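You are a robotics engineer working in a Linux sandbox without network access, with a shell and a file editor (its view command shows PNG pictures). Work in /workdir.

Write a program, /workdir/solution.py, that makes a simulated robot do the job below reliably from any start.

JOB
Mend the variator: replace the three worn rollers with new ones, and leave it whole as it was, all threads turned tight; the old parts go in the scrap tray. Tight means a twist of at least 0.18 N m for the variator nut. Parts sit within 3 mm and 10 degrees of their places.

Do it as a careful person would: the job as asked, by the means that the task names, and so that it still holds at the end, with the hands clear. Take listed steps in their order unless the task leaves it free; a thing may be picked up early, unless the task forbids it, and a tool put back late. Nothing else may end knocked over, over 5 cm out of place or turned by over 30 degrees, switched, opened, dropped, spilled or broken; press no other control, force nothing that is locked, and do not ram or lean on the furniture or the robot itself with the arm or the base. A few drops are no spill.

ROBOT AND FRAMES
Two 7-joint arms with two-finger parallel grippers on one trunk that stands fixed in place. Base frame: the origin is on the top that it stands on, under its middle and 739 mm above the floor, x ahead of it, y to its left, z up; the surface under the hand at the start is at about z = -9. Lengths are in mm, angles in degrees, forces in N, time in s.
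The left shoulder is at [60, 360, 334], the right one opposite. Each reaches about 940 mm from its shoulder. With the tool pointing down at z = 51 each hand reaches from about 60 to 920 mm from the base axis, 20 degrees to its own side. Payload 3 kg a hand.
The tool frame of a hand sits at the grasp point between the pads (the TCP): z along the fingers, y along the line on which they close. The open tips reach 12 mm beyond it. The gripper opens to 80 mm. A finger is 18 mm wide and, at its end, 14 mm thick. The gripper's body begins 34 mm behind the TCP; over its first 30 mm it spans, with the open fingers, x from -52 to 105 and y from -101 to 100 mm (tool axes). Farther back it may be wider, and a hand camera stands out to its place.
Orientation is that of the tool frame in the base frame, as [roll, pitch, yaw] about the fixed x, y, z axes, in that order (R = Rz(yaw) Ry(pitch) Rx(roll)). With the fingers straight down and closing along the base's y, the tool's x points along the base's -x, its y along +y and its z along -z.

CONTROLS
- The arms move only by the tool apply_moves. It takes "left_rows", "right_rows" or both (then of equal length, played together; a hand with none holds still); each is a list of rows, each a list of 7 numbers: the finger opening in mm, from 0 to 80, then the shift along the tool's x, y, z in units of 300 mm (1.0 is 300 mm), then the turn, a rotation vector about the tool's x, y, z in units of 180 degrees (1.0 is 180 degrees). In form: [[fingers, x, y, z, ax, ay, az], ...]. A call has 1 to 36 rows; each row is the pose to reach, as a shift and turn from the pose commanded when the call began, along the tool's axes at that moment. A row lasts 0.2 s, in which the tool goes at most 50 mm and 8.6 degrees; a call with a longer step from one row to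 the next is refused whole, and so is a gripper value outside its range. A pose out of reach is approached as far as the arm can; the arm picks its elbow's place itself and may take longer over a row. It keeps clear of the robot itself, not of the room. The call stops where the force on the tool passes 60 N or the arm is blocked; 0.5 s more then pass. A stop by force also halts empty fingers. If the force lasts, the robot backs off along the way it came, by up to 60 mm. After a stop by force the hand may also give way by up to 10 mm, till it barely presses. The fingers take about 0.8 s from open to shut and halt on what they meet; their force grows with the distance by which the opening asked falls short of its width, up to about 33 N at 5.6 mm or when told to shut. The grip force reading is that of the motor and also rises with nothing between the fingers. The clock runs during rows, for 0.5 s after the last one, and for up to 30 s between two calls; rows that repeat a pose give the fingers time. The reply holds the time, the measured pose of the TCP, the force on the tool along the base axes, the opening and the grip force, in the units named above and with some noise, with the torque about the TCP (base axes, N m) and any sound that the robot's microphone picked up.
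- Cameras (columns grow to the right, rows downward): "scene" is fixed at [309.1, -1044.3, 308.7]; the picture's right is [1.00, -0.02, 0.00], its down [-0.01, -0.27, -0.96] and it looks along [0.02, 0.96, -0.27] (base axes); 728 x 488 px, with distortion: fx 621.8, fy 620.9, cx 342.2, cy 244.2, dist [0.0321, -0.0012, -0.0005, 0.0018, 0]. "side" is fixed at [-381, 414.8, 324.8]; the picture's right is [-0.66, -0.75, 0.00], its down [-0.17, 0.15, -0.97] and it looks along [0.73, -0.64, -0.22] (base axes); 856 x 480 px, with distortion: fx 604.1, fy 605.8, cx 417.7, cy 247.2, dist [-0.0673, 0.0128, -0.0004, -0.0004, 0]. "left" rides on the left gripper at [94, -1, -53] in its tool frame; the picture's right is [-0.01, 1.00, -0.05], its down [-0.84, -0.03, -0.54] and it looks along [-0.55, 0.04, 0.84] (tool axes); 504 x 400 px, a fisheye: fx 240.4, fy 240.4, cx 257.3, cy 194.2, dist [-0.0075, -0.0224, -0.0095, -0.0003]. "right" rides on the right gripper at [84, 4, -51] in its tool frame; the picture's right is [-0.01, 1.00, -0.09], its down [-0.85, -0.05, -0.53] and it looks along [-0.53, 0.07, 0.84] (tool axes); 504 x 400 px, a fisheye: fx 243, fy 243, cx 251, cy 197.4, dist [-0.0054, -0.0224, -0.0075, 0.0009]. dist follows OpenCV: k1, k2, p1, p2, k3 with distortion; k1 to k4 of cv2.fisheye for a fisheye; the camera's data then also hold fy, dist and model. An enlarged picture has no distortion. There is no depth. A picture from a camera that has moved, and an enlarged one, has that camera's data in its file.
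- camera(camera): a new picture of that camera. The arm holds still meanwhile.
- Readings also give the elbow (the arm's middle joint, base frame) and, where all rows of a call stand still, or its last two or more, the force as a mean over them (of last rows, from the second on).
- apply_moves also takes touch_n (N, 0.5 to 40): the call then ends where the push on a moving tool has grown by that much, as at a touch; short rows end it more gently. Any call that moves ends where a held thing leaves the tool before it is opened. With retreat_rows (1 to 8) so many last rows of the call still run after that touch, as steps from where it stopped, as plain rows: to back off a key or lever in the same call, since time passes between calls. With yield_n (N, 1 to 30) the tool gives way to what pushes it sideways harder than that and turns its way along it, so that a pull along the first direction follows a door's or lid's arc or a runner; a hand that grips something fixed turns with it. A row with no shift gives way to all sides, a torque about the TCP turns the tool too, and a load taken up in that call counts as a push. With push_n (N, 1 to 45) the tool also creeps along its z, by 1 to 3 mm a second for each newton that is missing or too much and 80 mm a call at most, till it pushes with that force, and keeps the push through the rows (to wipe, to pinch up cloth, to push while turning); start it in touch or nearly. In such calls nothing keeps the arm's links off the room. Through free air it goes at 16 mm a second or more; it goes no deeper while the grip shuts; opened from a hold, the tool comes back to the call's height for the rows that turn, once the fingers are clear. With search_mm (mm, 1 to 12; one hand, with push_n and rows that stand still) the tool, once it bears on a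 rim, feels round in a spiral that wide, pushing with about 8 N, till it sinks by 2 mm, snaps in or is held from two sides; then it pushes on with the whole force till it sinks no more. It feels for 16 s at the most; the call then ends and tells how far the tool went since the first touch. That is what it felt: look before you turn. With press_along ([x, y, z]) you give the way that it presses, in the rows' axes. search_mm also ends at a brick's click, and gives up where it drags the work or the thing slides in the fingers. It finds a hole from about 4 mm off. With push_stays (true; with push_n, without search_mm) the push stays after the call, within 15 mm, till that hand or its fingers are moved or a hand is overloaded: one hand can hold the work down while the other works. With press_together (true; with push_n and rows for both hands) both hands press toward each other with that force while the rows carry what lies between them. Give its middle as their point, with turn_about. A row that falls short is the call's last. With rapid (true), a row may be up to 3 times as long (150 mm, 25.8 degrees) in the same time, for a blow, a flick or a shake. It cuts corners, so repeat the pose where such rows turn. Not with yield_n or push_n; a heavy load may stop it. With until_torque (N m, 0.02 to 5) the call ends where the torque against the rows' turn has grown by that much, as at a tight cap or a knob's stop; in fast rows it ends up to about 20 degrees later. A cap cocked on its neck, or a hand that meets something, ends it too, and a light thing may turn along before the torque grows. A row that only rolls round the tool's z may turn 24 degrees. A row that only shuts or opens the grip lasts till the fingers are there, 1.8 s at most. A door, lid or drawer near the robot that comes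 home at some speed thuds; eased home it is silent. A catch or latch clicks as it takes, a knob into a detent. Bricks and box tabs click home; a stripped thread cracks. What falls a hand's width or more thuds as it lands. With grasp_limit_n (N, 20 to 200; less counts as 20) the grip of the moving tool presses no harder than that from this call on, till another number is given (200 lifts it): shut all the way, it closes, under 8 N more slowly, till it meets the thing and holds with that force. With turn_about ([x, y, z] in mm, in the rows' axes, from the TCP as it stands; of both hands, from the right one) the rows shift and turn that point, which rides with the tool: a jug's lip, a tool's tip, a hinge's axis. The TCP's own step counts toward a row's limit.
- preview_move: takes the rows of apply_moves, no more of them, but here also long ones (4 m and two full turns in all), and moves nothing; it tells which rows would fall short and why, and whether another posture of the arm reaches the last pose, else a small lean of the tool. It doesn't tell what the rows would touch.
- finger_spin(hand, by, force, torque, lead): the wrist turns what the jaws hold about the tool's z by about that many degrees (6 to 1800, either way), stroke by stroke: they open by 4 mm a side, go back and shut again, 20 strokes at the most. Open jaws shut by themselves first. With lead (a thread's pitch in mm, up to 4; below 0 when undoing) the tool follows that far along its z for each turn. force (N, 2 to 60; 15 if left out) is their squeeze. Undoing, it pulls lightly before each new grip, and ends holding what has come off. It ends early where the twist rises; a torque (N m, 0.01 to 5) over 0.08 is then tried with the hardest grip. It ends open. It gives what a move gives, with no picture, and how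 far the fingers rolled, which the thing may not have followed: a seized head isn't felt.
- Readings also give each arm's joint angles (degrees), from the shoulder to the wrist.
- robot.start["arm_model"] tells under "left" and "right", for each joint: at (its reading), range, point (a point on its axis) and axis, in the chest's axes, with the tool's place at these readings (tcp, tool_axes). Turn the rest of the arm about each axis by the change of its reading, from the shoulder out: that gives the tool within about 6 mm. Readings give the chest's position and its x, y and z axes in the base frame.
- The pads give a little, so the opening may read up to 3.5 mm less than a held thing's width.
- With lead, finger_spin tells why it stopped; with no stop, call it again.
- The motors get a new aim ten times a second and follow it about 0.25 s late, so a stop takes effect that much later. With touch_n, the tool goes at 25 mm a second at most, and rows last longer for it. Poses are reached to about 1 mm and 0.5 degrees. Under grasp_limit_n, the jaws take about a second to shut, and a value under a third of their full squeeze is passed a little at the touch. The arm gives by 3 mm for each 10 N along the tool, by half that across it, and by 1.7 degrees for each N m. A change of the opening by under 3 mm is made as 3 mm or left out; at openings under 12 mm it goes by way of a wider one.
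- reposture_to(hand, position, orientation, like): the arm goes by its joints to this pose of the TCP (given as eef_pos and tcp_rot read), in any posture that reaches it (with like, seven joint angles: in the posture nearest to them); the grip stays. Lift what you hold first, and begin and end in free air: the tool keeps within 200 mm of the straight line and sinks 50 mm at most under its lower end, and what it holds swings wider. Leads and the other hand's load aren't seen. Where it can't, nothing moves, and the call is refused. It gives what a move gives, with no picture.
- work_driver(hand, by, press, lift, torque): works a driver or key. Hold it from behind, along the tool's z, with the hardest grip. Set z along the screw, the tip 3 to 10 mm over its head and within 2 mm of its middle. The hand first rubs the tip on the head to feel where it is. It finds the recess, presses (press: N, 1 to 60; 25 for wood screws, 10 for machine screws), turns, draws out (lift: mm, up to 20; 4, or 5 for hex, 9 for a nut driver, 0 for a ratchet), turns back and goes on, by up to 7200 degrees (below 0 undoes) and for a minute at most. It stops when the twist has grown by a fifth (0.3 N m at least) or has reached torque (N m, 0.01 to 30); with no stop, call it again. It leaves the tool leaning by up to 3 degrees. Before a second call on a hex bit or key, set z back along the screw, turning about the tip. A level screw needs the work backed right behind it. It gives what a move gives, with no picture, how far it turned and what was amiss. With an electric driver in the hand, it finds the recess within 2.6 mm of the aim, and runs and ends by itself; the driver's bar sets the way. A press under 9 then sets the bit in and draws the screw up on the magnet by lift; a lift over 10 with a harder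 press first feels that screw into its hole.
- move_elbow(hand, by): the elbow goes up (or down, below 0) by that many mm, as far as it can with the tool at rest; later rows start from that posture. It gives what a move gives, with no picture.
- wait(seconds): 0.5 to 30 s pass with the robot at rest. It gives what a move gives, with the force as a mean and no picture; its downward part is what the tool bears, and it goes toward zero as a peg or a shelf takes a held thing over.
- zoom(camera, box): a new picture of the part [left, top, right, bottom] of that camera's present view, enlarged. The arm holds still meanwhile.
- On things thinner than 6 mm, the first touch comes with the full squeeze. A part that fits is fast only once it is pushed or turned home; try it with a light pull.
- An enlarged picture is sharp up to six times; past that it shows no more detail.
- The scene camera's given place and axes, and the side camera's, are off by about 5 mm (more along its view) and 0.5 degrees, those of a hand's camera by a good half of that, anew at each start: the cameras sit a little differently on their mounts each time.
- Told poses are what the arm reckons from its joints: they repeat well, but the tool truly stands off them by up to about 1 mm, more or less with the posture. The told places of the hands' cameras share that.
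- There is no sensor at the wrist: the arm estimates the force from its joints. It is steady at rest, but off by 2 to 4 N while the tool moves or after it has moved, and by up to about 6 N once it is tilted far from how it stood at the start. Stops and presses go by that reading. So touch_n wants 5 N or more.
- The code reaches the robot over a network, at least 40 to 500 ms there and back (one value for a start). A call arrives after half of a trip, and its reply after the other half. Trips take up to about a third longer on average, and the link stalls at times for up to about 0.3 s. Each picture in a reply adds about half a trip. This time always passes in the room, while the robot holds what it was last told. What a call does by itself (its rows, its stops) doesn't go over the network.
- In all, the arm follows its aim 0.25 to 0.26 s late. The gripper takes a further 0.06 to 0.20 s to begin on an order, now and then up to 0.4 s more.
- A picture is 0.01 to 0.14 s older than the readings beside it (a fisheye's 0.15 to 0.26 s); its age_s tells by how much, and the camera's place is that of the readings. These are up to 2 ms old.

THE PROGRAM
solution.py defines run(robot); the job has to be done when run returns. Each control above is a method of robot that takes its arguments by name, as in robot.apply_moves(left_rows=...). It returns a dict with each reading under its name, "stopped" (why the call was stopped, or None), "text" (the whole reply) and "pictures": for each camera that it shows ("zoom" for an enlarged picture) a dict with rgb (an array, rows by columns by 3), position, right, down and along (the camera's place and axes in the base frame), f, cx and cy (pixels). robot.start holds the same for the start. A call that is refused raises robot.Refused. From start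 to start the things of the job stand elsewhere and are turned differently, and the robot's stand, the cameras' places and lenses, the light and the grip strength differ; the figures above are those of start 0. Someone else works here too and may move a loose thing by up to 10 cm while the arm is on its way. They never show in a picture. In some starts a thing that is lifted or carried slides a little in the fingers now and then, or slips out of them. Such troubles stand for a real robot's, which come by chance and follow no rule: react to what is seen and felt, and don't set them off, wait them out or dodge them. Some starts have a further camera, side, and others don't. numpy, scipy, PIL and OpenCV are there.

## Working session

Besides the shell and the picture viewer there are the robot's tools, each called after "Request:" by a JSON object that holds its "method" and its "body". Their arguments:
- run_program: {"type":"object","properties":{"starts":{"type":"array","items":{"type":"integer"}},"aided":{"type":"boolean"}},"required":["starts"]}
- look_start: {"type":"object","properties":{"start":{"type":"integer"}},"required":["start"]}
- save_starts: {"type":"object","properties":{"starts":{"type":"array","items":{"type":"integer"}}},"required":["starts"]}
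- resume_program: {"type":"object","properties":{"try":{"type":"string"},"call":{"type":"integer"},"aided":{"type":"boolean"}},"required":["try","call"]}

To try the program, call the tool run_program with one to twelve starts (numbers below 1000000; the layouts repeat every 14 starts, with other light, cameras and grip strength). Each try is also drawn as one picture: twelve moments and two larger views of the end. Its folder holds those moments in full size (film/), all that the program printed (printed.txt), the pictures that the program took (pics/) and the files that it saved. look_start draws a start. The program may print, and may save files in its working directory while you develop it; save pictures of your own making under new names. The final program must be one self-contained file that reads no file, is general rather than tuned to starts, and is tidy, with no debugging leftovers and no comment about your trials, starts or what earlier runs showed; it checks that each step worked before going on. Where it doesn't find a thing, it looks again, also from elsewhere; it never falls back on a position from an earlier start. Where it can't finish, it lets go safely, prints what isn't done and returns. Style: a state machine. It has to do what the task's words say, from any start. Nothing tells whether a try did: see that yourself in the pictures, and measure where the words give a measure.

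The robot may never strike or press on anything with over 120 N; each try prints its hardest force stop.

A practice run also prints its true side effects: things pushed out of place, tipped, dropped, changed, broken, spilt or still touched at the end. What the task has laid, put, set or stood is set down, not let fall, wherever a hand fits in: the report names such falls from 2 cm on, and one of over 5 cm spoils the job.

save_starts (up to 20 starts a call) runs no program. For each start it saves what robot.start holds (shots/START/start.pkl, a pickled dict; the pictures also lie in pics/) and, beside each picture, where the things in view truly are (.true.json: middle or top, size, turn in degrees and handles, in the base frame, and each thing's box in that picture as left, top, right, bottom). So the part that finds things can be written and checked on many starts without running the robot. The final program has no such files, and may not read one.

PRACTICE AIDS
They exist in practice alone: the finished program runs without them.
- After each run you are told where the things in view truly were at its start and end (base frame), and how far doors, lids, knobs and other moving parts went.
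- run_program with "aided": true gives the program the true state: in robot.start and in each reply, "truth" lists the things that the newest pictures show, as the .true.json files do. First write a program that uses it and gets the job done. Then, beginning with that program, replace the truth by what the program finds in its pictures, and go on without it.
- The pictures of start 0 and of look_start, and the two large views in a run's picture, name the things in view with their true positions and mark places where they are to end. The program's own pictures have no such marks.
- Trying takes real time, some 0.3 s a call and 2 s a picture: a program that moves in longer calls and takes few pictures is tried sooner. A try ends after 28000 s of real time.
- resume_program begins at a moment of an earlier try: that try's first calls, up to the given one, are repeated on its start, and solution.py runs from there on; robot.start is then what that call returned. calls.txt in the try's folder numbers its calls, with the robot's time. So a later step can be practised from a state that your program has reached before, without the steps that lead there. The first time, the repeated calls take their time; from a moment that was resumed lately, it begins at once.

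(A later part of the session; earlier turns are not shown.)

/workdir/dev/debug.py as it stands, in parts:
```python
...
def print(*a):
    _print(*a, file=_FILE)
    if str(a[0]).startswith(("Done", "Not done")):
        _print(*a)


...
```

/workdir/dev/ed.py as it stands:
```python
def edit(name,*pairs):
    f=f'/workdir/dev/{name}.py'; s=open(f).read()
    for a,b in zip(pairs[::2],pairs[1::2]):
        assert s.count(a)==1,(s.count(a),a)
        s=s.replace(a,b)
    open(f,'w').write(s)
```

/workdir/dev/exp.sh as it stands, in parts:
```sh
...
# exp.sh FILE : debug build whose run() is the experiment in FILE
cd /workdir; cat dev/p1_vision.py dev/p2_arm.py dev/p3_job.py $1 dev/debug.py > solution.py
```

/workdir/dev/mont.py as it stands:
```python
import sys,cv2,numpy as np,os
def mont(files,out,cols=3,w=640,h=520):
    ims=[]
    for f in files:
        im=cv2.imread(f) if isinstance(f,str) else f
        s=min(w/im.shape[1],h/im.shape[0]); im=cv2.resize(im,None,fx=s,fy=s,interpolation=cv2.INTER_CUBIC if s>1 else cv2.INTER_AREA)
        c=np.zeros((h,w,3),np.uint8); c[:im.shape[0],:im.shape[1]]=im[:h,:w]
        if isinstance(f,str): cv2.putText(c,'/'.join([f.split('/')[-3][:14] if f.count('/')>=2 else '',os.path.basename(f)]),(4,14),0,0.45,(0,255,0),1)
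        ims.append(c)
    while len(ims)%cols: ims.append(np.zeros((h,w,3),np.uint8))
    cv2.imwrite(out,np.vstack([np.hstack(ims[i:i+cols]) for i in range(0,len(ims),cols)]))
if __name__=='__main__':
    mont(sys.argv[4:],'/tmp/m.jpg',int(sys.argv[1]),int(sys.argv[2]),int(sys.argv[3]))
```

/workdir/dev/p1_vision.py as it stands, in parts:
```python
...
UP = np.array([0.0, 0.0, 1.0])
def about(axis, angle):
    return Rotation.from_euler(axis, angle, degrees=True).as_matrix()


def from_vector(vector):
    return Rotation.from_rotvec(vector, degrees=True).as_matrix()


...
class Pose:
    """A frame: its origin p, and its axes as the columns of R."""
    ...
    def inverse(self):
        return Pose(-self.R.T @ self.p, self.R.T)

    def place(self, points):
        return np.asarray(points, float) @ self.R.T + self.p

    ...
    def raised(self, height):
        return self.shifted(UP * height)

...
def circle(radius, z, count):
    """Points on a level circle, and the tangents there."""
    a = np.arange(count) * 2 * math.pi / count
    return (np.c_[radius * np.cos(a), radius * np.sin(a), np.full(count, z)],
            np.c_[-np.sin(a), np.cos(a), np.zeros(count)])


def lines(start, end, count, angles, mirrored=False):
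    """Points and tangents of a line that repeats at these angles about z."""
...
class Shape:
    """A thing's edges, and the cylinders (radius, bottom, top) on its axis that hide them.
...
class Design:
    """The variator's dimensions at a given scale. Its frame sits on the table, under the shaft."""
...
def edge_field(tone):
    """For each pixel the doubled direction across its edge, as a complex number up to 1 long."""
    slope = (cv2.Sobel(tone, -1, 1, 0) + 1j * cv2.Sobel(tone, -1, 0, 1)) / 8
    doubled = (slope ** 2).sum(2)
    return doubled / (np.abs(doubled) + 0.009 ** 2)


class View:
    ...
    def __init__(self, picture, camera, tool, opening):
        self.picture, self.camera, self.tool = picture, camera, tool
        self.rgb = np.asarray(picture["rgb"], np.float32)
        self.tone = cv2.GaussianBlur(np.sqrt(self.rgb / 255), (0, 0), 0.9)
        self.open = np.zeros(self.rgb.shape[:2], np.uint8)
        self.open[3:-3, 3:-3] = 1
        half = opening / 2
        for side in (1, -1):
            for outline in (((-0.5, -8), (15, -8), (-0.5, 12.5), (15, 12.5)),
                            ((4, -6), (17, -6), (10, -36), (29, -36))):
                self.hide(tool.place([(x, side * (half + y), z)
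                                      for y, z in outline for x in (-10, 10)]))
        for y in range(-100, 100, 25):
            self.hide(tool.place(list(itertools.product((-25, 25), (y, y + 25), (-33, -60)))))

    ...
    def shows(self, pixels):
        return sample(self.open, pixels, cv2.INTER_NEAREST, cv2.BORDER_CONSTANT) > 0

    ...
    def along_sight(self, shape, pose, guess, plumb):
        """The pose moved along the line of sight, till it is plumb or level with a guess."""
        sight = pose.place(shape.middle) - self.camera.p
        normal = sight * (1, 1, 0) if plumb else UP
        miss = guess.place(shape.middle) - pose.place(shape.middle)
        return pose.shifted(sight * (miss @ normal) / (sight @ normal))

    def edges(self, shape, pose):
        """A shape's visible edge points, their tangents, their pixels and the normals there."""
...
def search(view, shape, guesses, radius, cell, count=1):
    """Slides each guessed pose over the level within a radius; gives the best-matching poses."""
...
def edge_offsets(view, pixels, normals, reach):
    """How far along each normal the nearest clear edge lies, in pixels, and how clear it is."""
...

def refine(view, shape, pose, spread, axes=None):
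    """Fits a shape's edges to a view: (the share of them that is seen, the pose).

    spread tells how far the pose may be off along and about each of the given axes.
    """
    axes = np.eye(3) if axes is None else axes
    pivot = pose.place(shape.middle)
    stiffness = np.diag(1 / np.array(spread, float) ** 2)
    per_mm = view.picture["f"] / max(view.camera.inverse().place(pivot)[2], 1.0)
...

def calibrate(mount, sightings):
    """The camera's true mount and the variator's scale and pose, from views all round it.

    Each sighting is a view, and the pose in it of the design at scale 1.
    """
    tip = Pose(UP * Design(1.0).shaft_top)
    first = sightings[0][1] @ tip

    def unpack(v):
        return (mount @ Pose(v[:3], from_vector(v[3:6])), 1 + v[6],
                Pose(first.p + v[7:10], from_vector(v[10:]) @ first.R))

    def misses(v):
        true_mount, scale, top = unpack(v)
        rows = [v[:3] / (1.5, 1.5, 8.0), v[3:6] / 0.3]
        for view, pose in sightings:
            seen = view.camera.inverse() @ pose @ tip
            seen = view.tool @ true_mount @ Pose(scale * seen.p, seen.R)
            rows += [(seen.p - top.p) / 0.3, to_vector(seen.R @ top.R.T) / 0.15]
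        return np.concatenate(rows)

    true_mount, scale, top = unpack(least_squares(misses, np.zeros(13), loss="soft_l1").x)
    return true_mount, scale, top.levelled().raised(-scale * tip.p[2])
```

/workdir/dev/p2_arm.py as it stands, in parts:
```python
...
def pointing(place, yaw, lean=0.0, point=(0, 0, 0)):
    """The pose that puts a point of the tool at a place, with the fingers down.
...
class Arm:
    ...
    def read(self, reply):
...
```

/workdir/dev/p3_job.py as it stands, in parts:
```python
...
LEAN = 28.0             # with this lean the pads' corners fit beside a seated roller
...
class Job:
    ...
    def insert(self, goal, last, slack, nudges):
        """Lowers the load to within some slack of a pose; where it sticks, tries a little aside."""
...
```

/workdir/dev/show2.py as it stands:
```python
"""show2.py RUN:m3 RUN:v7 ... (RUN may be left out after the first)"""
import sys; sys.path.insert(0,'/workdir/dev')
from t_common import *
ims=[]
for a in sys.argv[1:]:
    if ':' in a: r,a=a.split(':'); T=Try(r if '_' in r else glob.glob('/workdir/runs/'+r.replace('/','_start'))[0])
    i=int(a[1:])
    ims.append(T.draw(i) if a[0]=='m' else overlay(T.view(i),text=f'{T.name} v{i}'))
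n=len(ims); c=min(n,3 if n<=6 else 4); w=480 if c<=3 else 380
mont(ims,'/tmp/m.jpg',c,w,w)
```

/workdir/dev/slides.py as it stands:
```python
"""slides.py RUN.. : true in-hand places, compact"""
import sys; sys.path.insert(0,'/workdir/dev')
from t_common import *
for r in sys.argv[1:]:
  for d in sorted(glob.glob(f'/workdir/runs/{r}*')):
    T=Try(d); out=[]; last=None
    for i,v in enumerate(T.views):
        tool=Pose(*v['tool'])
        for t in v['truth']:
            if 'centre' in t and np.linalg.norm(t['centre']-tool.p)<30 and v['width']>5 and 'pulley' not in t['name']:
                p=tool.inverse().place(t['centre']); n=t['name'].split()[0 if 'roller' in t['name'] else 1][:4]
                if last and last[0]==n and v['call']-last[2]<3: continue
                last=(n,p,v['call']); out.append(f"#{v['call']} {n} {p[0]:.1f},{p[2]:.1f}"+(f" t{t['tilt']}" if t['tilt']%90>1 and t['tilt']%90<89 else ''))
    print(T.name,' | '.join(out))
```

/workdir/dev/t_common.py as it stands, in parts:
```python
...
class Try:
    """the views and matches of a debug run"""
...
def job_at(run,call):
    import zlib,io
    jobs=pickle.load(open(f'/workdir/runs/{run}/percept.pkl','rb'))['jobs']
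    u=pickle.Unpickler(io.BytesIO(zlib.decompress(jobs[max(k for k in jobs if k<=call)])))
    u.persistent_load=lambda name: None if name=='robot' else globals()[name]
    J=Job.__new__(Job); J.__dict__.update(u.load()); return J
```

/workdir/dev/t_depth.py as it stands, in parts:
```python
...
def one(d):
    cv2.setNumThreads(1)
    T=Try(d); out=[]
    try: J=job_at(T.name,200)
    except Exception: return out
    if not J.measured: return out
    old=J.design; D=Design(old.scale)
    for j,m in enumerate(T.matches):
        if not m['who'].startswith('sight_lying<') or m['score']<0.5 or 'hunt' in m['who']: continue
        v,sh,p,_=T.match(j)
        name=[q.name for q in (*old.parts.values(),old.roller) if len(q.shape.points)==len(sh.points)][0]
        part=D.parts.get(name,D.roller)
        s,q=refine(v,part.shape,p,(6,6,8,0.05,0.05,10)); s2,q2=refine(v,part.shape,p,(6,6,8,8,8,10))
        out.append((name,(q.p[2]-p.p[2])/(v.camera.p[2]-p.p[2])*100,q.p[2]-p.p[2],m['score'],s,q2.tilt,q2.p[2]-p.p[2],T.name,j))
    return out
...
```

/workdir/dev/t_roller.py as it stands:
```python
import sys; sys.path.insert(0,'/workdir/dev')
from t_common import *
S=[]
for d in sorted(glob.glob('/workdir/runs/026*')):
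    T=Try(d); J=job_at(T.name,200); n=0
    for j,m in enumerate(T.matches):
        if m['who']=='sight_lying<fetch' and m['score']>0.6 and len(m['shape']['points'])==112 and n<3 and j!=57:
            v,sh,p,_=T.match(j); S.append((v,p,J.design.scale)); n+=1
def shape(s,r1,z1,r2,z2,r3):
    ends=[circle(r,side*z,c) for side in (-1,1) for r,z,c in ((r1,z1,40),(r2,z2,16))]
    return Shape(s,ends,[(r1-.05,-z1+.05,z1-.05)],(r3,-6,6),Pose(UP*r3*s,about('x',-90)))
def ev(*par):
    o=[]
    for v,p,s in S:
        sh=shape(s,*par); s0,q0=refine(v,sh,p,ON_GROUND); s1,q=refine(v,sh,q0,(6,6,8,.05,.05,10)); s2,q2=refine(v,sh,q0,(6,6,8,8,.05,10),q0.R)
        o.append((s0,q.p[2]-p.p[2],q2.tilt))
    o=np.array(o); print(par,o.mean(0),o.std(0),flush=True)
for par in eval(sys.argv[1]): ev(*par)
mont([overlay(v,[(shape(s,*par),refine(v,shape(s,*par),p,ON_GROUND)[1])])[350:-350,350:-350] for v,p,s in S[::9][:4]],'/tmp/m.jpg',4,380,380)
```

```bash
cd /workdir; grep -l "was dropped" runs/*/log.txt; for f in $(grep -l "was dropped" runs/*/log.txt); do echo == $f; grep -B9 "was dropped" $f | sed -E "s/ +/ /g; s/J\[[^]]*\]//" | cut -c1-210; done; python3 dev/slides.py 026 | tail -30
```

```text
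runs/016_start2/log.txt
runs/018_start3/log.txt
runs/023_start2/log.txt
runs/023_start3/log.txt
runs/026_start107/log.txt
== runs/016_start2/log.txt
 #522 l apply3 t853.0 [405.7 -71.9 31.4] y-80.7 l0.1 w34.3 F[-0.6 -0.6 1.9] Mz-0.14  
 #523 l apply6 t854.9 [405. -71.9 23.1] y-80.7 l-0.2 w34.3 F[ 2.2 -2. 0.2] Mz-0.11  {'touch_n': 7.0} 
 #524 l apply5 t856.6 [405.7 -72.6 15.8] y-80.7 l0.1 w34.3 F[ 1.9 -3. 1.5] Mz-0.17  {'touch_n': 7.0} 
 #525 l apply5 t858.4 [405.7 -72.2 10. ] y-80.5 l0.0 w34.3 F[ 2. -1.2 3.1] Mz0.0  {'touch_n': 7.0} 
 #526 l apply2 t859.7 [405.7 -72.2 9. ] y-80.5 l-0.0 w24.0 F[ 1.4 -1.1 1.3] Mz0.0  
 #527 l apply6 t860.7 [405.7 -71.9 18.3] y-80.5 l0.0 w0.0 F[ 1. -1.5 0.8] Mz-0.05  stopped in row 2 (left hand): the held thing left the tool; the commanded p 
FETCH: the left arm was held up
RECOVER
 #528 l apply2 t861.8 [405.7 -71.9 18.1] y-80.5 l0.0 w0.0 F[ 1.1 -1.5 0.8] Mz-0.05  
The washer was dropped.
== runs/018_start3/log.txt
 #264 l repos0 t516.6 [ 381.3 -156.4 191.5] y124.2 l25.3 w0.0 F[-1.7 -0.4 -1.6] Mz-0.07  stopped (left hand): the held thing left the tool; the commanded pose is no ['heard: thud']
 #265 l repos0 t523.8 [ 369.6 -159.8 190.3] y114.0 l25.0 w0.0 F[-0.6 -0.5 -1.8] Mz0.05  
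 #266 preview: row 1, 2, 3 (row 1: joint 7 at its end ; short by 199.0 mm and 0.0 degrees; another
 #267 l repos0 t532.0 [ 370. -160.6 190.1] y113.7 l36.1 w0.0 F[-0.7 -0.4 -1.6] Mz-0.01  
 #269 l apply9 t534.9 [ 375.2 -345.9 131.3] y114.0 l35.9 w0.0 F[-1.4 -0.4 -0.5] Mz-0.11  
 tray 0.48 [ 387.5 -377.5 -3.1] 111
SCRAP: the scrap tray is not where it was
RECOVER
 #271 l apply2 t537.0 [ 375.2 -345.9 131.5] y114.0 l36.0 w0.0 F[-1.4 -0.5 -0.5] Mz-0.12  
The worn roller was dropped.
== runs/023_start2/log.txt
 #172 l apply3 t305.9 [ 227.9 -121.2 35.7] y-70.1 l-0.1 w24.4 F[ 1.7 -2. 0.8] Mz0.0  
 #173 l apply19 t309.8 [ 228.1 -121.5 18.2] y-70.1 l-0.1 w24.4 F[1.5 0.3 2.3] Mz0.11  {'touch_n': 7.0} stopped in row 15 (left hand): the force on the tool changed by as much as 
LAY_DOWN: the place for the plate is not flat
RECOVER
 #174 l apply2 t310.9 [ 228.1 -121.6 18.2] y-70.1 l-0.1 w24.4 F[ 1.7 -0.5 1.6] Mz0.11  
 #175 l apply20 t312.5 [ 228.6 -121.8 50. ] y-70.0 l-0.1 w0.0 F[ 0.9 -0.7 -1.3] Mz-0.01  stopped in row 6 (left hand): the held thing left the tool; the commanded p 
RECOVER: the left arm was held up
RECOVER
 #176 l apply2 t313.7 [ 228.4 -121.6 49.9] y-70.1 l-0.1 w0.0 F[ 0.7 -0.9 -1.1] Mz-0.01  
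The plate was dropped.
== runs/023_start3/log.txt
 #523 l apply5 t883.0 [340.8 60.3 26.2] y-70.4 l0.2 w34.3 F[-0.4 1.7 -0.1] Mz0.14  {'touch_n': 7.0} 
 #524 l apply6 t885.0 [340.8 60.5 18.7] y-70.4 l-0.2 w34.3 F[-0.6 2.3 -0.6] Mz0.09  {'touch_n': 7.0} 
 #525 l apply2 t886.4 [340.8 60.4 18.8] y-69.9 l-0.2 w25.2 F[-0.3 2.6 -0.4] Mz0.13  
 #526 l apply6 t888.4 [340. 60.3 48.7] y-70.0 l-0.2 w25.2 F[-1.6 1.7 -0.8] Mz-0.09  
PUT_ON
 #528 l apply13 t891.7 [ 338.2 -153.5 131.2] y-89.2 l0.4 w0.0 F[-0.6 2.1 1.2] Mz0.02  stopped in row 12 (left hand): the held thing left the tool; the commanded 
PUT_ON: the left arm was held up
RECOVER
 #529 l apply2 t892.9 [ 338.2 -153.2 131.1] y-89.2 l0.4 w0.0 F[-0.9 2.1 0.9] Mz0.03  
The washer was dropped.
== runs/026_start107/log.txt
 #303 l apply6 t517.2 [240. 267.6 36.3] y8.9 l37.7 w18.3 F[0.7 0.9 0.6] Mz0.02  {'touch_n': 7.0} 
 #304 l apply5 t518.9 [239.8 266.7 28.6] y9.3 l38.3 w18.3 F[ 0.7 -0.2 1.1] Mz0.02  {'touch_n': 7.0} 
 #305 l apply2 t520.4 [239.7 266.7 28.6] y9.3 l38.2 w13.7 F[ 0.8 -0.3 1.1] Mz0.0  
 #306 l apply6 t522.4 [239.7 266.8 58.8] y9.3 l38.2 w13.7 F[ 1.1 -0.2 -0.5] Mz0.0  
SEAT_ROLLER
 #308 l apply19 t526.1 [248.5 -43.5 130.7] y-84.5 l29.4 w0.0 F[0.4 1.2 0.5] Mz-0.06  stopped in row 15 (left hand): the held thing left the tool; the commanded ['heard: thud']
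SEAT_ROLLER: the left arm was held up
RECOVER
 #309 l apply2 t527.2 [248.6 -43.6 130.7] y-84.5 l29.4 w0.0 F[0.1 1. 0.4] Mz-0.05  
The new roller was dropped.
026_start100 #193 worn -11.2,15.8 | #210 worn -11.4,14.8 t92 | #227 worn -11.3,15.0 | #256 crea -10.6,14.4 | #300 crea -9.7,13.4 | #331 crea -9.9,13.9 | #356 plat 1.1,11.4 | #371 plat 0.6,11.3 | #398 gear 0.5,9.5 | #432 wash -0.7,10.8 | #464 nut -0.2,9.2
026_start101 #189 worn -11.1,16.6 | #210 worn -12.2,15.3 t88 | #227 worn -12.5,16.0 | #256 crea -9.8,14.0 | #312 crea -10.1,13.8 | #339 crea -9.1,14.8 | #365 plat 0.3,11.3 | #381 plat 0.7,11.2 | #406 gear 0.7,8.7 | #440 wash 0.6,11.0 | #472 nut 0.1,9.8
026_start102 #181 worn -11.1,15.9 | #198 worn -10.9,15.3 | #215 worn -11.0,15.2 | #244 crea -10.2,15.2 | #297 crea -10.4,13.4 | #326 crea -11.5,15.8 | #352 plat 0.9,16.5 | #368 plat 0.3,16.1 | #393 gear 0.4,9.8 | #427 wash -0.1,10.9 | #459 nut -0.1,9.5
026_start103 #189 worn -11.5,15.6 | #210 worn -10.9,15.0 | #227 worn -11.2,16.0 | #256 crea -9.4,13.2 | #287 crea -9.0,13.3 | #306 crea -9.7,13.6 | #339 crea -10.0,13.9 | #366 crea -10.2,13.0 | #391 plat 0.1,11.4 | #407 plat 0.3,11.3 | #432 gear 0.4,9.9 | #466 wash 0.8,9.8 | #498 nut 0.3,8.6
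026_start104 #189 worn -10.9,15.5 | #210 worn -10.9,15.9 | #227 worn -10.9,15.7 | #256 crea -9.7,13.3 | #281 crea -10.6,13.1 | #310 crea -9.2,14.3 | #335 plat -0.2,10.3 | #351 plat 0.1,10.0 | #376 gear 0.3,9.1 | #410 wash 0.0,11.7 | #442 nut -0.1,9.4 | #458 nut 0.2,9.3
026_start105 #184 worn -10.6,16.3 | #207 worn -11.2,16.0 | #224 worn -11.7,15.1 t94 | #254 crea -9.6,13.7 | #300 crea -10.5,13.7 | #327 crea -9.4,13.7 | #352 plat 0.2,10.8 | #367 plat 0.3,10.4 | #392 gear 1.0,9.3 | #426 wash 0.6,9.9 | #458 nut 0.2,9.7
026_start106 #201 worn -11.1,15.8 | #218 worn -11.4,15.1 | #241 worn -11.2,15.8 | #271 crea -9.6,13.2 | #295 crea -10.0,13.9 | #344 crea -8.8,14.7 | #375 crea -9.2,13.1 | #404 plat 1.1,11.2 | #419 plat 0.1,10.9 | #444 gear 1.2,8.8 | #478 wash -0.1,10.7 | #510 nut -0.1,8.6
026_start107 #186 worn -11.3,15.7 | #203 worn -11.2,15.9 | #226 worn -11.8,15.8 | #255 crea -9.8,15.1 | #282 crea -10.6,15.7 | #341 crea -10.4,13.9 | #366 plat -0.1,10.9 | #381 plat 0.8,11.3 | #406 gear -0.0,8.8 | #440 wash 0.1,11.9 | #474 nut -0.0,10.2
026_start108 #173 worn -11.4,16.2 | #190 worn -11.9,16.3 t92 | #207 worn -10.7,15.2 | #236 crea -9.5,13.4 | #261 crea -9.3,12.5 | #288 crea -4.1,7.7
026_start109 #177 worn -11.1,15.7 | #194 worn -12.1,16.3 | #211 worn -11.2,15.3 | #240 crea -9.8,13.8 | #273 crea -9.7,14.4 | #302 crea -9.8,14.2 | #328 plat -0.2,11.0 | #343 plat -0.1,10.6 | #368 gear -0.3,9.7 | #402 wash -0.3,10.5 | #434 nut -0.4,9.2
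026_start110 #176 worn -11.3,16.0 | #197 worn -10.6,16.5 | #214 worn -11.5,16.4 | #244 crea -9.5,14.6 | #271 crea -10.6,14.0 | #412 crea -10.2,13.7 | #437 plat 0.8,11.1 | #452 plat 0.7,10.5 | #477 gear -0.2,9.6 | #511 wash -0.6,11.0 | #543 nut 1.0,8.8
026_start99 #176 worn -11.2,14.5 | #193 worn -10.2,15.1 | #210 worn -10.3,15.1 | #239 crea -9.3,13.6 | #266 crea -9.6,12.2 | #294 crea -9.9,13.6 | #319 plat -0.4,10.0 | #334 plat -0.6,10.0 | #359 gear -0.3,8.3 | #393 wash -0.3,10.1 | #425 nut 0.4,8.5
```

```bash
cd /workdir; python3 - <<'E'
import sys; sys.path.insert(0,'dev')
from ed import edit
edit('p1_vision',
"((9.4, 7.0, 40), (6.2, 7.3, 16))","((9.2, 7.4, 40), (6.2, 7.4, 16))",
"[(9.35, -6.95, 6.95)], (9.7, -6, 6), lie)","[(9.15, -7.35, 7.35)], (9.8, -6, 6), lie)",
"(Pose(UP * 9.7 * scale, about(\"x\", -90)), Pose(UP * 7.3 * scale))","(Pose(UP * 9.8 * scale, about(\"x\", -90)), Pose(UP * 7.4 * scale))",
"35.7, 19.4, 12.2, 19.4, 4.5)","35.6, 19.6, 12.2, 19.4, 4.5)",
"35.7, 14.6, 9.7, 19.4, 4.5)","35.6, 14.8, 9.8, 19.4, 4.5)",
"""lines((19.3, 0.75, 8.6), (16.4, 1.6, 8.6), 2, teeth, True),
                lines((19.3, -0.5, 8.6), (19.3, 0.5, 8.6), 1, teeth), circle(6.9, 8.5, 36)]""",
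"""lines((19.75, 0.75, 8.6), (16.8, 1.65, 8.6), 2, teeth, True),
                lines((19.75, -0.5, 8.6), (19.75, 0.5, 8.6), 1, teeth), circle(7.05, 8.5, 36)]""")
E
time python3 dev/t_depth.py 026_start10; python3 - <<'E'
import pickle
d=pickle.load(open('/workdir/runs/023_start3/percept.pkl','rb'))
for t in d['views'][-1]['truth'][:30]: print(t)
E
```

```text
plate 19 median [0.22 0.25 0.79 0.79 0.13 0.34] sd [0.19 0.23 0.02 0.02 0.05 0.24] min [-0.05  0.74  0.77] max [0.67 0.21]
    []
gear 19 median [0.19 0.21 0.73 0.89 0.16 0.36] sd [0.31 0.36 0.02 0.02 0.07 0.36] min [-0.27  0.69  0.85] max [0.91 0.32]
    []
washer 19 median [-0.36 -0.44  0.85  0.84  1.27 -0.88] sd [0.47 0.56 0.04 0.04 0.54 0.75] min [-1.24  0.81  0.8 ] max [0.6  1.76]
    []
nut 19 median [-0.3  -0.35  0.99  0.99  0.15 -0.24] sd [0.21 0.26 0.   0.   0.07 0.26] min [-0.93  0.99  0.99] max [-0.05  0.26]
    []
roller 45 median [-0.17 -0.29  0.79  0.89  0.19 -0.28] sd [0.78 1.3  0.07 0.04 0.93 1.37] min [-0.93  0.63  0.82] max [8.17 5.16]
    [('start108', 57, np.float64(8.2))]
{'name': 'variator pulley', 'centre': [339.0, -155.0, 44.0], 'size': [148.0, 148.0, 95.0], 'yaw': -120.0, 'tilt': 0, 'foot_top_z': [-4.0, 91.0]}
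{'name': 'cream roller', 'centre': [356.0, -126.0, 42.0], 'size': [20.0, 20.0, 15.0], 'yaw': -120.0, 'tilt': 90, 'foot_top_z': [29.0, 55.0]}
{'name': 'cream roller', 'centre': [307.0, -154.0, 42.0], 'size': [20.0, 20.0, 15.0], 'yaw': 0.0, 'tilt': 90, 'foot_top_z': [32.0, 52.0]}
{'name': 'cream roller', 'centre': [323.0, -126.0, 42.0], 'size': [20.0, 20.0, 15.0], 'yaw': 120.0, 'tilt': 90, 'foot_top_z': [32.0, 52.0]}
{'name': 'cream roller', 'centre': [356.0, -183.0, 42.0], 'size': [20.0, 20.0, 15.0], 'yaw': 120.0, 'tilt': 90, 'foot_top_z': [32.0, 52.0]}
{'name': 'ramp plate', 'centre': [340.0, -155.0, 57.0], 'size': [104.0, 104.0, 17.0], 'yaw': -120.0, 'tilt': 0, 'foot_top_z': [49.0, 66.0]}
{'name': 'starter gear', 'centre': [339.0, -155.0, 70.0], 'size': [39.0, 39.0, 9.0], 'yaw': -110.0, 'tilt': 0, 'foot_top_z': [66.0, 75.0]}
{'name': 'thick washer', 'centre': [341.0, -121.0, 58.0], 'size': [28.0, 26.0, 5.0], 'yaw': -124.0, 'tilt': 0, 'foot_top_z': [55.0, 60.0]}
{'name': 'variator nut', 'centre': [357.0, -13.0, 1.0], 'size': [19.0, 22.0, 10.0], 'yaw': 140.0, 'tilt': 0, 'foot_top_z': [-4.0, 6.0]}
{'name': 'worn roller', 'centre': [386.0, -380.0, 11.0], 'size': [20.0, 20.0, 15.0], 'yaw': 114.0, 'tilt': 90, 'foot_top_z': [-2.0, 23.0]}
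{'name': 'worn roller', 'centre': [393.0, -405.0, 11.0], 'size': [20.0, 20.0, 15.0], 'yaw': 114.0, 'tilt': 90, 'foot_top_z': [0.0, 22.0]}
{'name': 'worn roller', 'centre': [378.0, -351.0, 11.0], 'size': [20.0, 20.0, 15.0], 'yaw': 113.0, 'tilt': 90, 'foot_top_z': [-1.0, 22.0]}
{'name': 'scrap tray', 'top': [384.0, -373.0, 1.0], 'size': [155.0, 118.0], 'yaw': -70.0}
{'name': 'scrap tray', 'centre': [384.0, -373.0, 15.0], 'size': [162.0, 124.0, 38.0], 'yaw': -70.0, 'tilt': 0, 'foot_top_z': [-4.0, 34.0]}
{'name': 'red towel', 'centre': [618.0, -441.0, 17.0], 'corners': [[697.0, -513.0, -3.0], [660.0, -366.0, 18.0], [508.0, -400.0, 0.0], [505.0, -455.0, 14.0]], 'top_z': 60.0, 'own_corners': [[632.0, -440.0, -3.0], [508.0, -400.0, 0.0], [594.0, -514.0, 1.0], [690.0, -444.0, -3.0]], 'lies_open': 0.2}
{'name': 'variator leaflet', 'centre': [709.0, -31.0, 131.0], 'size': [426.0, 195.0, 269.0], 'yaw': -129.0, 'tilt': 0, 'foot_top_z': [-4.0, 265.0]}
real	0m3.762s
user	0m6.281s
sys	0m0.693s
```

```bash
cd /workdir; grep -A12 "was dropped" runs/023_start3/log.txt | grep " v[0-9]" | cut -c1-150
```

```text
  #534 v73 m90 sight_variator<visit_shaft score 0.81 at [ 339.2 -154.5   -3. ] off [-0.3  0.4  0.2] yaw -119.7 tilt 0.1 (0.1s)
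  #535 v74 m91 sight_on_shaft<hunt score 0.07 at [ 339.3 -154.3   74.6] off [0.1 0.3 0. ] yaw -120.0 tilt 0.0 (0.1s)
  #540 v76 m92 sight_lying<hunt score 0.17 at [317.1 -68.4  -3.3] off [ 3.9  1.1 -0. ] yaw -0.1 tilt 0.0 (0.1s)
  #541 v77 m93 sight_lying<hunt score 0.17 at [ 406.4 -288.8   -3.3] off [ 4.6 -3.4 -0. ] yaw 0.8 tilt 0.0 (0.1s)
  #542 v78 m94 sight_lying<hunt score 0.31 at [276.6  71.7   5.7] off [4.9 2.9 0. ] yaw -0.1 tilt 0.0 (0.1s)
```

```bash
cd /workdir
cp -r dev dev_backup_ctx7; python3 dev/show2.py 023/3:v73 026/108:v48 v47
```

```text
(no output)
```

View /tmp/m.jpg

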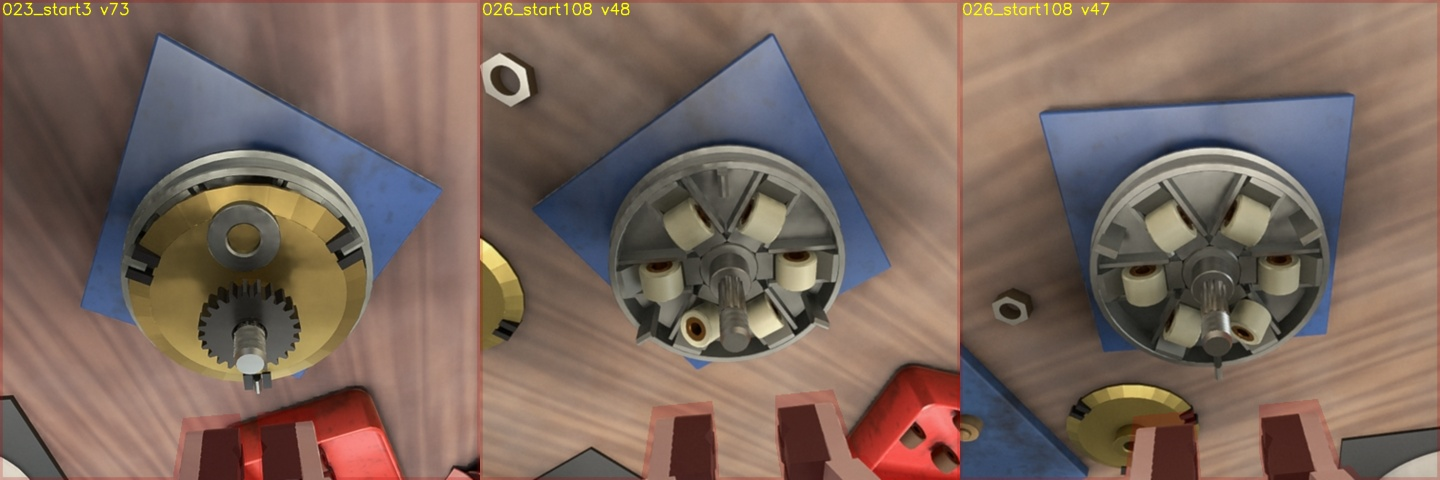

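```bash
cd /workdir; python3 - <<'E'
import sys; sys.path.insert(0,'dev')
from ed import edit
s=open('dev/p1_vision.py').read()
a=s.index('def refine(view'); b=s.index('def calibrate(')
s=s[:a]+'''def agreement(view, shape, pose):
    """The share of a shape's visible edges that a view shows."""
    points, _, pixels, normals = view.edges(shape, pose)
    if len(points) < 20:
        return 0.0
    columns, rows = np.rint(pixels).astype(int).T
    return float((view.field[rows, columns] * np.conj(normals @ (1, 1j)) ** 2).real.mean())


def refine(views, shape, pose, spread, axes=None):
    """Fits a shape's edges to some views: (their agreement with the two best ones, the pose).

    spread tells how far the pose may be off along and about each of the given axes.
    """
    axes = np.eye(3) if axes is None else axes
    pivot = pose.place(shape.middle)
    stiffness = np.diag(1 / np.array(spread, float) ** 2)

    def moved(change):
        turn = from_vector(axes @ change[3:])
        return Pose(pivot + axes @ change[:3] + turn @ (pose.p - pivot), turn @ pose.R)

    change = np.zeros(6)
    for reach in (2.0, 1.4, 1.0, 0.7, 0.5, 0.4):
        targets = []
        for view in views:
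            points, _, pixels, normals = view.edges(shape, moved(change))
            per_mm = view.picture["f"] / max(view.camera.inverse().place(pivot)[2], 1.0)
            if len(points) >= 20:
                offsets, clear = edge_offsets(view, pixels, normals, max(reach * per_mm, 1.5))
                targets.append((view, points, pixels + offsets[:, None] * normals, normals / per_mm,
                                clear, np.full(len(points), max(reach, 1.5 / per_mm))))
        if not targets:
            return 0.0, pose
        clear, reaches = (np.concatenate([target[k] for target in targets]) for k in (4, 5))

        def misses(trial):
            placed = moved(trial)
            return np.concatenate([((view.pixels(placed.place(points)) - found) * across).sum(1)
                                   for view, points, found, across, *_ in targets])

        for _ in range(3):
            miss = misses(change)
            slopes = np.column_stack([(misses(change + d) - miss) * 100 for d in np.eye(6) / 100])
            weighted = slopes.T * clear / (1 + (3 * miss / reaches) ** 2) / 0.3 ** 2
            change = change - np.linalg.solve(weighted @ slopes + stiffness,
                                              weighted @ miss + stiffness @ change)
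    scores = sorted(agreement(view, shape, moved(change)) for view in views)
    return np.mean(scores[-2:]), moved(change)


def match(view, shape, guesses, radius, spread, axes=None, cell=0.4):
    """The best fit of a shape near any of the guessed poses: (score, pose)."""
    fits = [refine([view], shape, pose, spread, axes)
            for pose in search(view, shape, guesses, radius, cell, count=3)]
    return max(fits, key=lambda fit: fit[0])


'''+s[b:]
open('dev/p1_vision.py','w').write(s)
edit('p1_vision',
"""(0, 0), 0.9)
""","""(0, 0), 0.9)
        self.field = edge_field(self.tone)
""")
E
sed -i 's/refine(v,/refine([v],/g' dev/t_depth.py dev/t_roller.py; time python3 dev/t_depth.py 026_start10
```

```text
plate 19 median [0.22 0.25 0.79 0.79 0.13 0.34] sd [0.19 0.23 0.02 0.02 0.05 0.24] min [-0.05  0.74  0.77] max [0.67 0.21]
    []
gear 19 median [0.19 0.21 0.73 0.89 0.16 0.36] sd [0.31 0.36 0.02 0.02 0.07 0.36] min [-0.27  0.69  0.85] max [0.91 0.32]
    []
washer 19 median [-0.36 -0.44  0.85  0.84  1.27 -0.88] sd [0.47 0.56 0.04 0.04 0.54 0.75] min [-1.24  0.81  0.8 ] max [0.6  1.76]
    []
nut 19 median [-0.3  -0.35  0.99  0.99  0.15 -0.24] sd [0.21 0.26 0.   0.   0.07 0.26] min [-0.93  0.99  0.99] max [-0.05  0.26]
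    []
roller 45 median [-0.17 -0.29  0.79  0.89  0.19 -0.28] sd [0.78 1.3  0.07 0.04 0.93 1.37] min [-0.93  0.63  0.82] max [8.17 5.16]
    [('start108', 57, np.float64(8.2))]
real	0m3.469s
user	0m5.705s
sys	0m0.687s
```

```bash
cd /workdir; cat > dev/t_load.py <<'E'
"""held rollers: variants of the fit against the truth"""
import sys; sys.path.insert(0,'/workdir/dev')
from t_common import *
from multiprocessing import Pool
def one(d):
    cv2.setNumThreads(1)
    T=Try(d); out=[]
    try: J=job_at(T.name,200)
    except Exception: return out
    D=Design(J.design.scale)
    tube=Shape(D.scale,[circle(1,0,4)],[(9.15,-7.35,7.35)],(9.8,-5.5,5.5),D.roller.shape.lie); tube.extent=D.roller.shape.extent
    for j,m in enumerate(T.matches):
        if not m['who'].startswith('sight_load<seat'): continue
        v,sh,p,_=T.match(j); tool=v.tool
        g=Pose(*m['guesses'][0]); mid=tool.inverse().place(g.place(sh.middle))
        tr=[tool.inverse().place(t['centre']) for t in T.views[m['view']]['truth'] if t['name']=='cream roller']
        tr=min(tr,key=np.linalg.norm)
        guess=tool@pointing(UP*D.roller.height/2,0,LEAN,mid*(1,0,1)).inverse()
        row=[]
        for shape in (D.roller.shape,tube):
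            s,q=match(v,shape,[guess.raised(-k) for k in (0,3,6)],6,(3,0.5,4,0.5,0.1,5),tool.R)
            raw=tool.inverse().place(q.place(shape.middle))
            slid=guess.p[2]-v.along_sight(shape,q,guess,True).p[2]
            q=v.along_sight(shape,q,guess,slid>1)
            e=tool.inverse().place(q.place(shape.middle))
            row+=[s,*(tool.R@(raw-tr))[[2]],(e-tr)[0],(e-tr)[1],(e-tr)[2]]
        out.append((T.name,j,m['score'],*(mid-tr),*row))
    return out
R=sum(Pool(2).map(one,sorted(sum([glob.glob(f'/workdir/runs/{r}*') for r in sys.argv[1:]],[]))),[])
a=np.array([r[2:] for r in R]); print(len(a)); print('med',np.median(a,0)); print('sd ',a.std(0)); print('min',a.min(0)); print('max',a.max(0))
for r in R:
    if r[6]<0.45 or r[11]<0.6 or max(map(abs,r[8:11]+r[13:]))>2.2: print(r[0],r[1],np.array(r[2:]))
E
python3 dev/t_load.py 024 026
```

```text
57
med [ 0.85 -0.01 -0.09 -0.38  0.85  0.11 -0.02  0.41 -0.32  0.99  0.14  0.   -0.28 -0.36]
sd  [0.18 0.97 0.67 1.11 0.19 1.85 0.91 1.33 1.03 0.03 1.8  0.94 0.9  1.04]
min [  0.33  -6.35  -2.63  -2.62   0.35 -11.79  -6.08  -3.31  -1.62   0.83 -11.32  -6.11  -1.87  -1.62]
max [0.95 1.39 1.58 6.66 0.99 6.7  0.79 3.42 6.8  1.   6.81 1.68 2.07 6.79]
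024_start3 44 [ 0.35 -0.01  0.15 -0.32  0.35 -0.24  0.3  -0.95 -0.15  0.99  0.1   0.32  0.61 -0.14]
026_start103 44 [ 0.33 -0.53  0.18 -0.34  0.38 -0.38 -0.32 -3.31 -0.26  0.99 -0.03 -0.34 -0.96 -0.25]
026_start103 48 [ 0.46 -0.72  0.51  0.15  0.48 -0.54 -0.86 -2.99  0.07  0.99 -0.33 -0.87 -0.35  0.07]
026_start103 50 [ 0.39 -0.15 -2.63 -0.22  0.44  0.24 -0.17 -2.68 -0.24  0.99  0.3  -0.18  0.48 -0.24]
026_start103 67 [ 0.86  0.88 -0.25 -0.13  0.36  0.03  0.79 -1.81 -0.19  0.99  0.07  0.79 -0.24 -0.19]
026_start106 44 [ 0.33 -0.39  0.31 -0.18  0.36  0.07 -0.43  3.42 -0.2   0.97  0.16 -0.41 -0.39 -0.19]
026_start106 48 [ 0.94  0.14  0.68 -0.6   0.38  0.52  0.12  3.23 -0.62  0.97  0.82  0.12 -0.51 -0.61]
026_start106 58 [ 0.41 -0.46  0.2  -0.82  0.36  0.71 -0.42  2.04 -0.8   0.99  0.71 -0.41  0.47 -0.79]
026_start106 67 [ 0.35 -0.45  0.18 -0.29  0.35  0.17 -0.47  1.67 -0.31  1.    0.14 -0.46 -0.29 -0.3 ]
026_start108 59 [  0.55  -6.35   0.8    6.66   0.82 -11.79  -6.08   0.69   6.8    0.89 -11.32  -6.11  -0.88   6.79]
```

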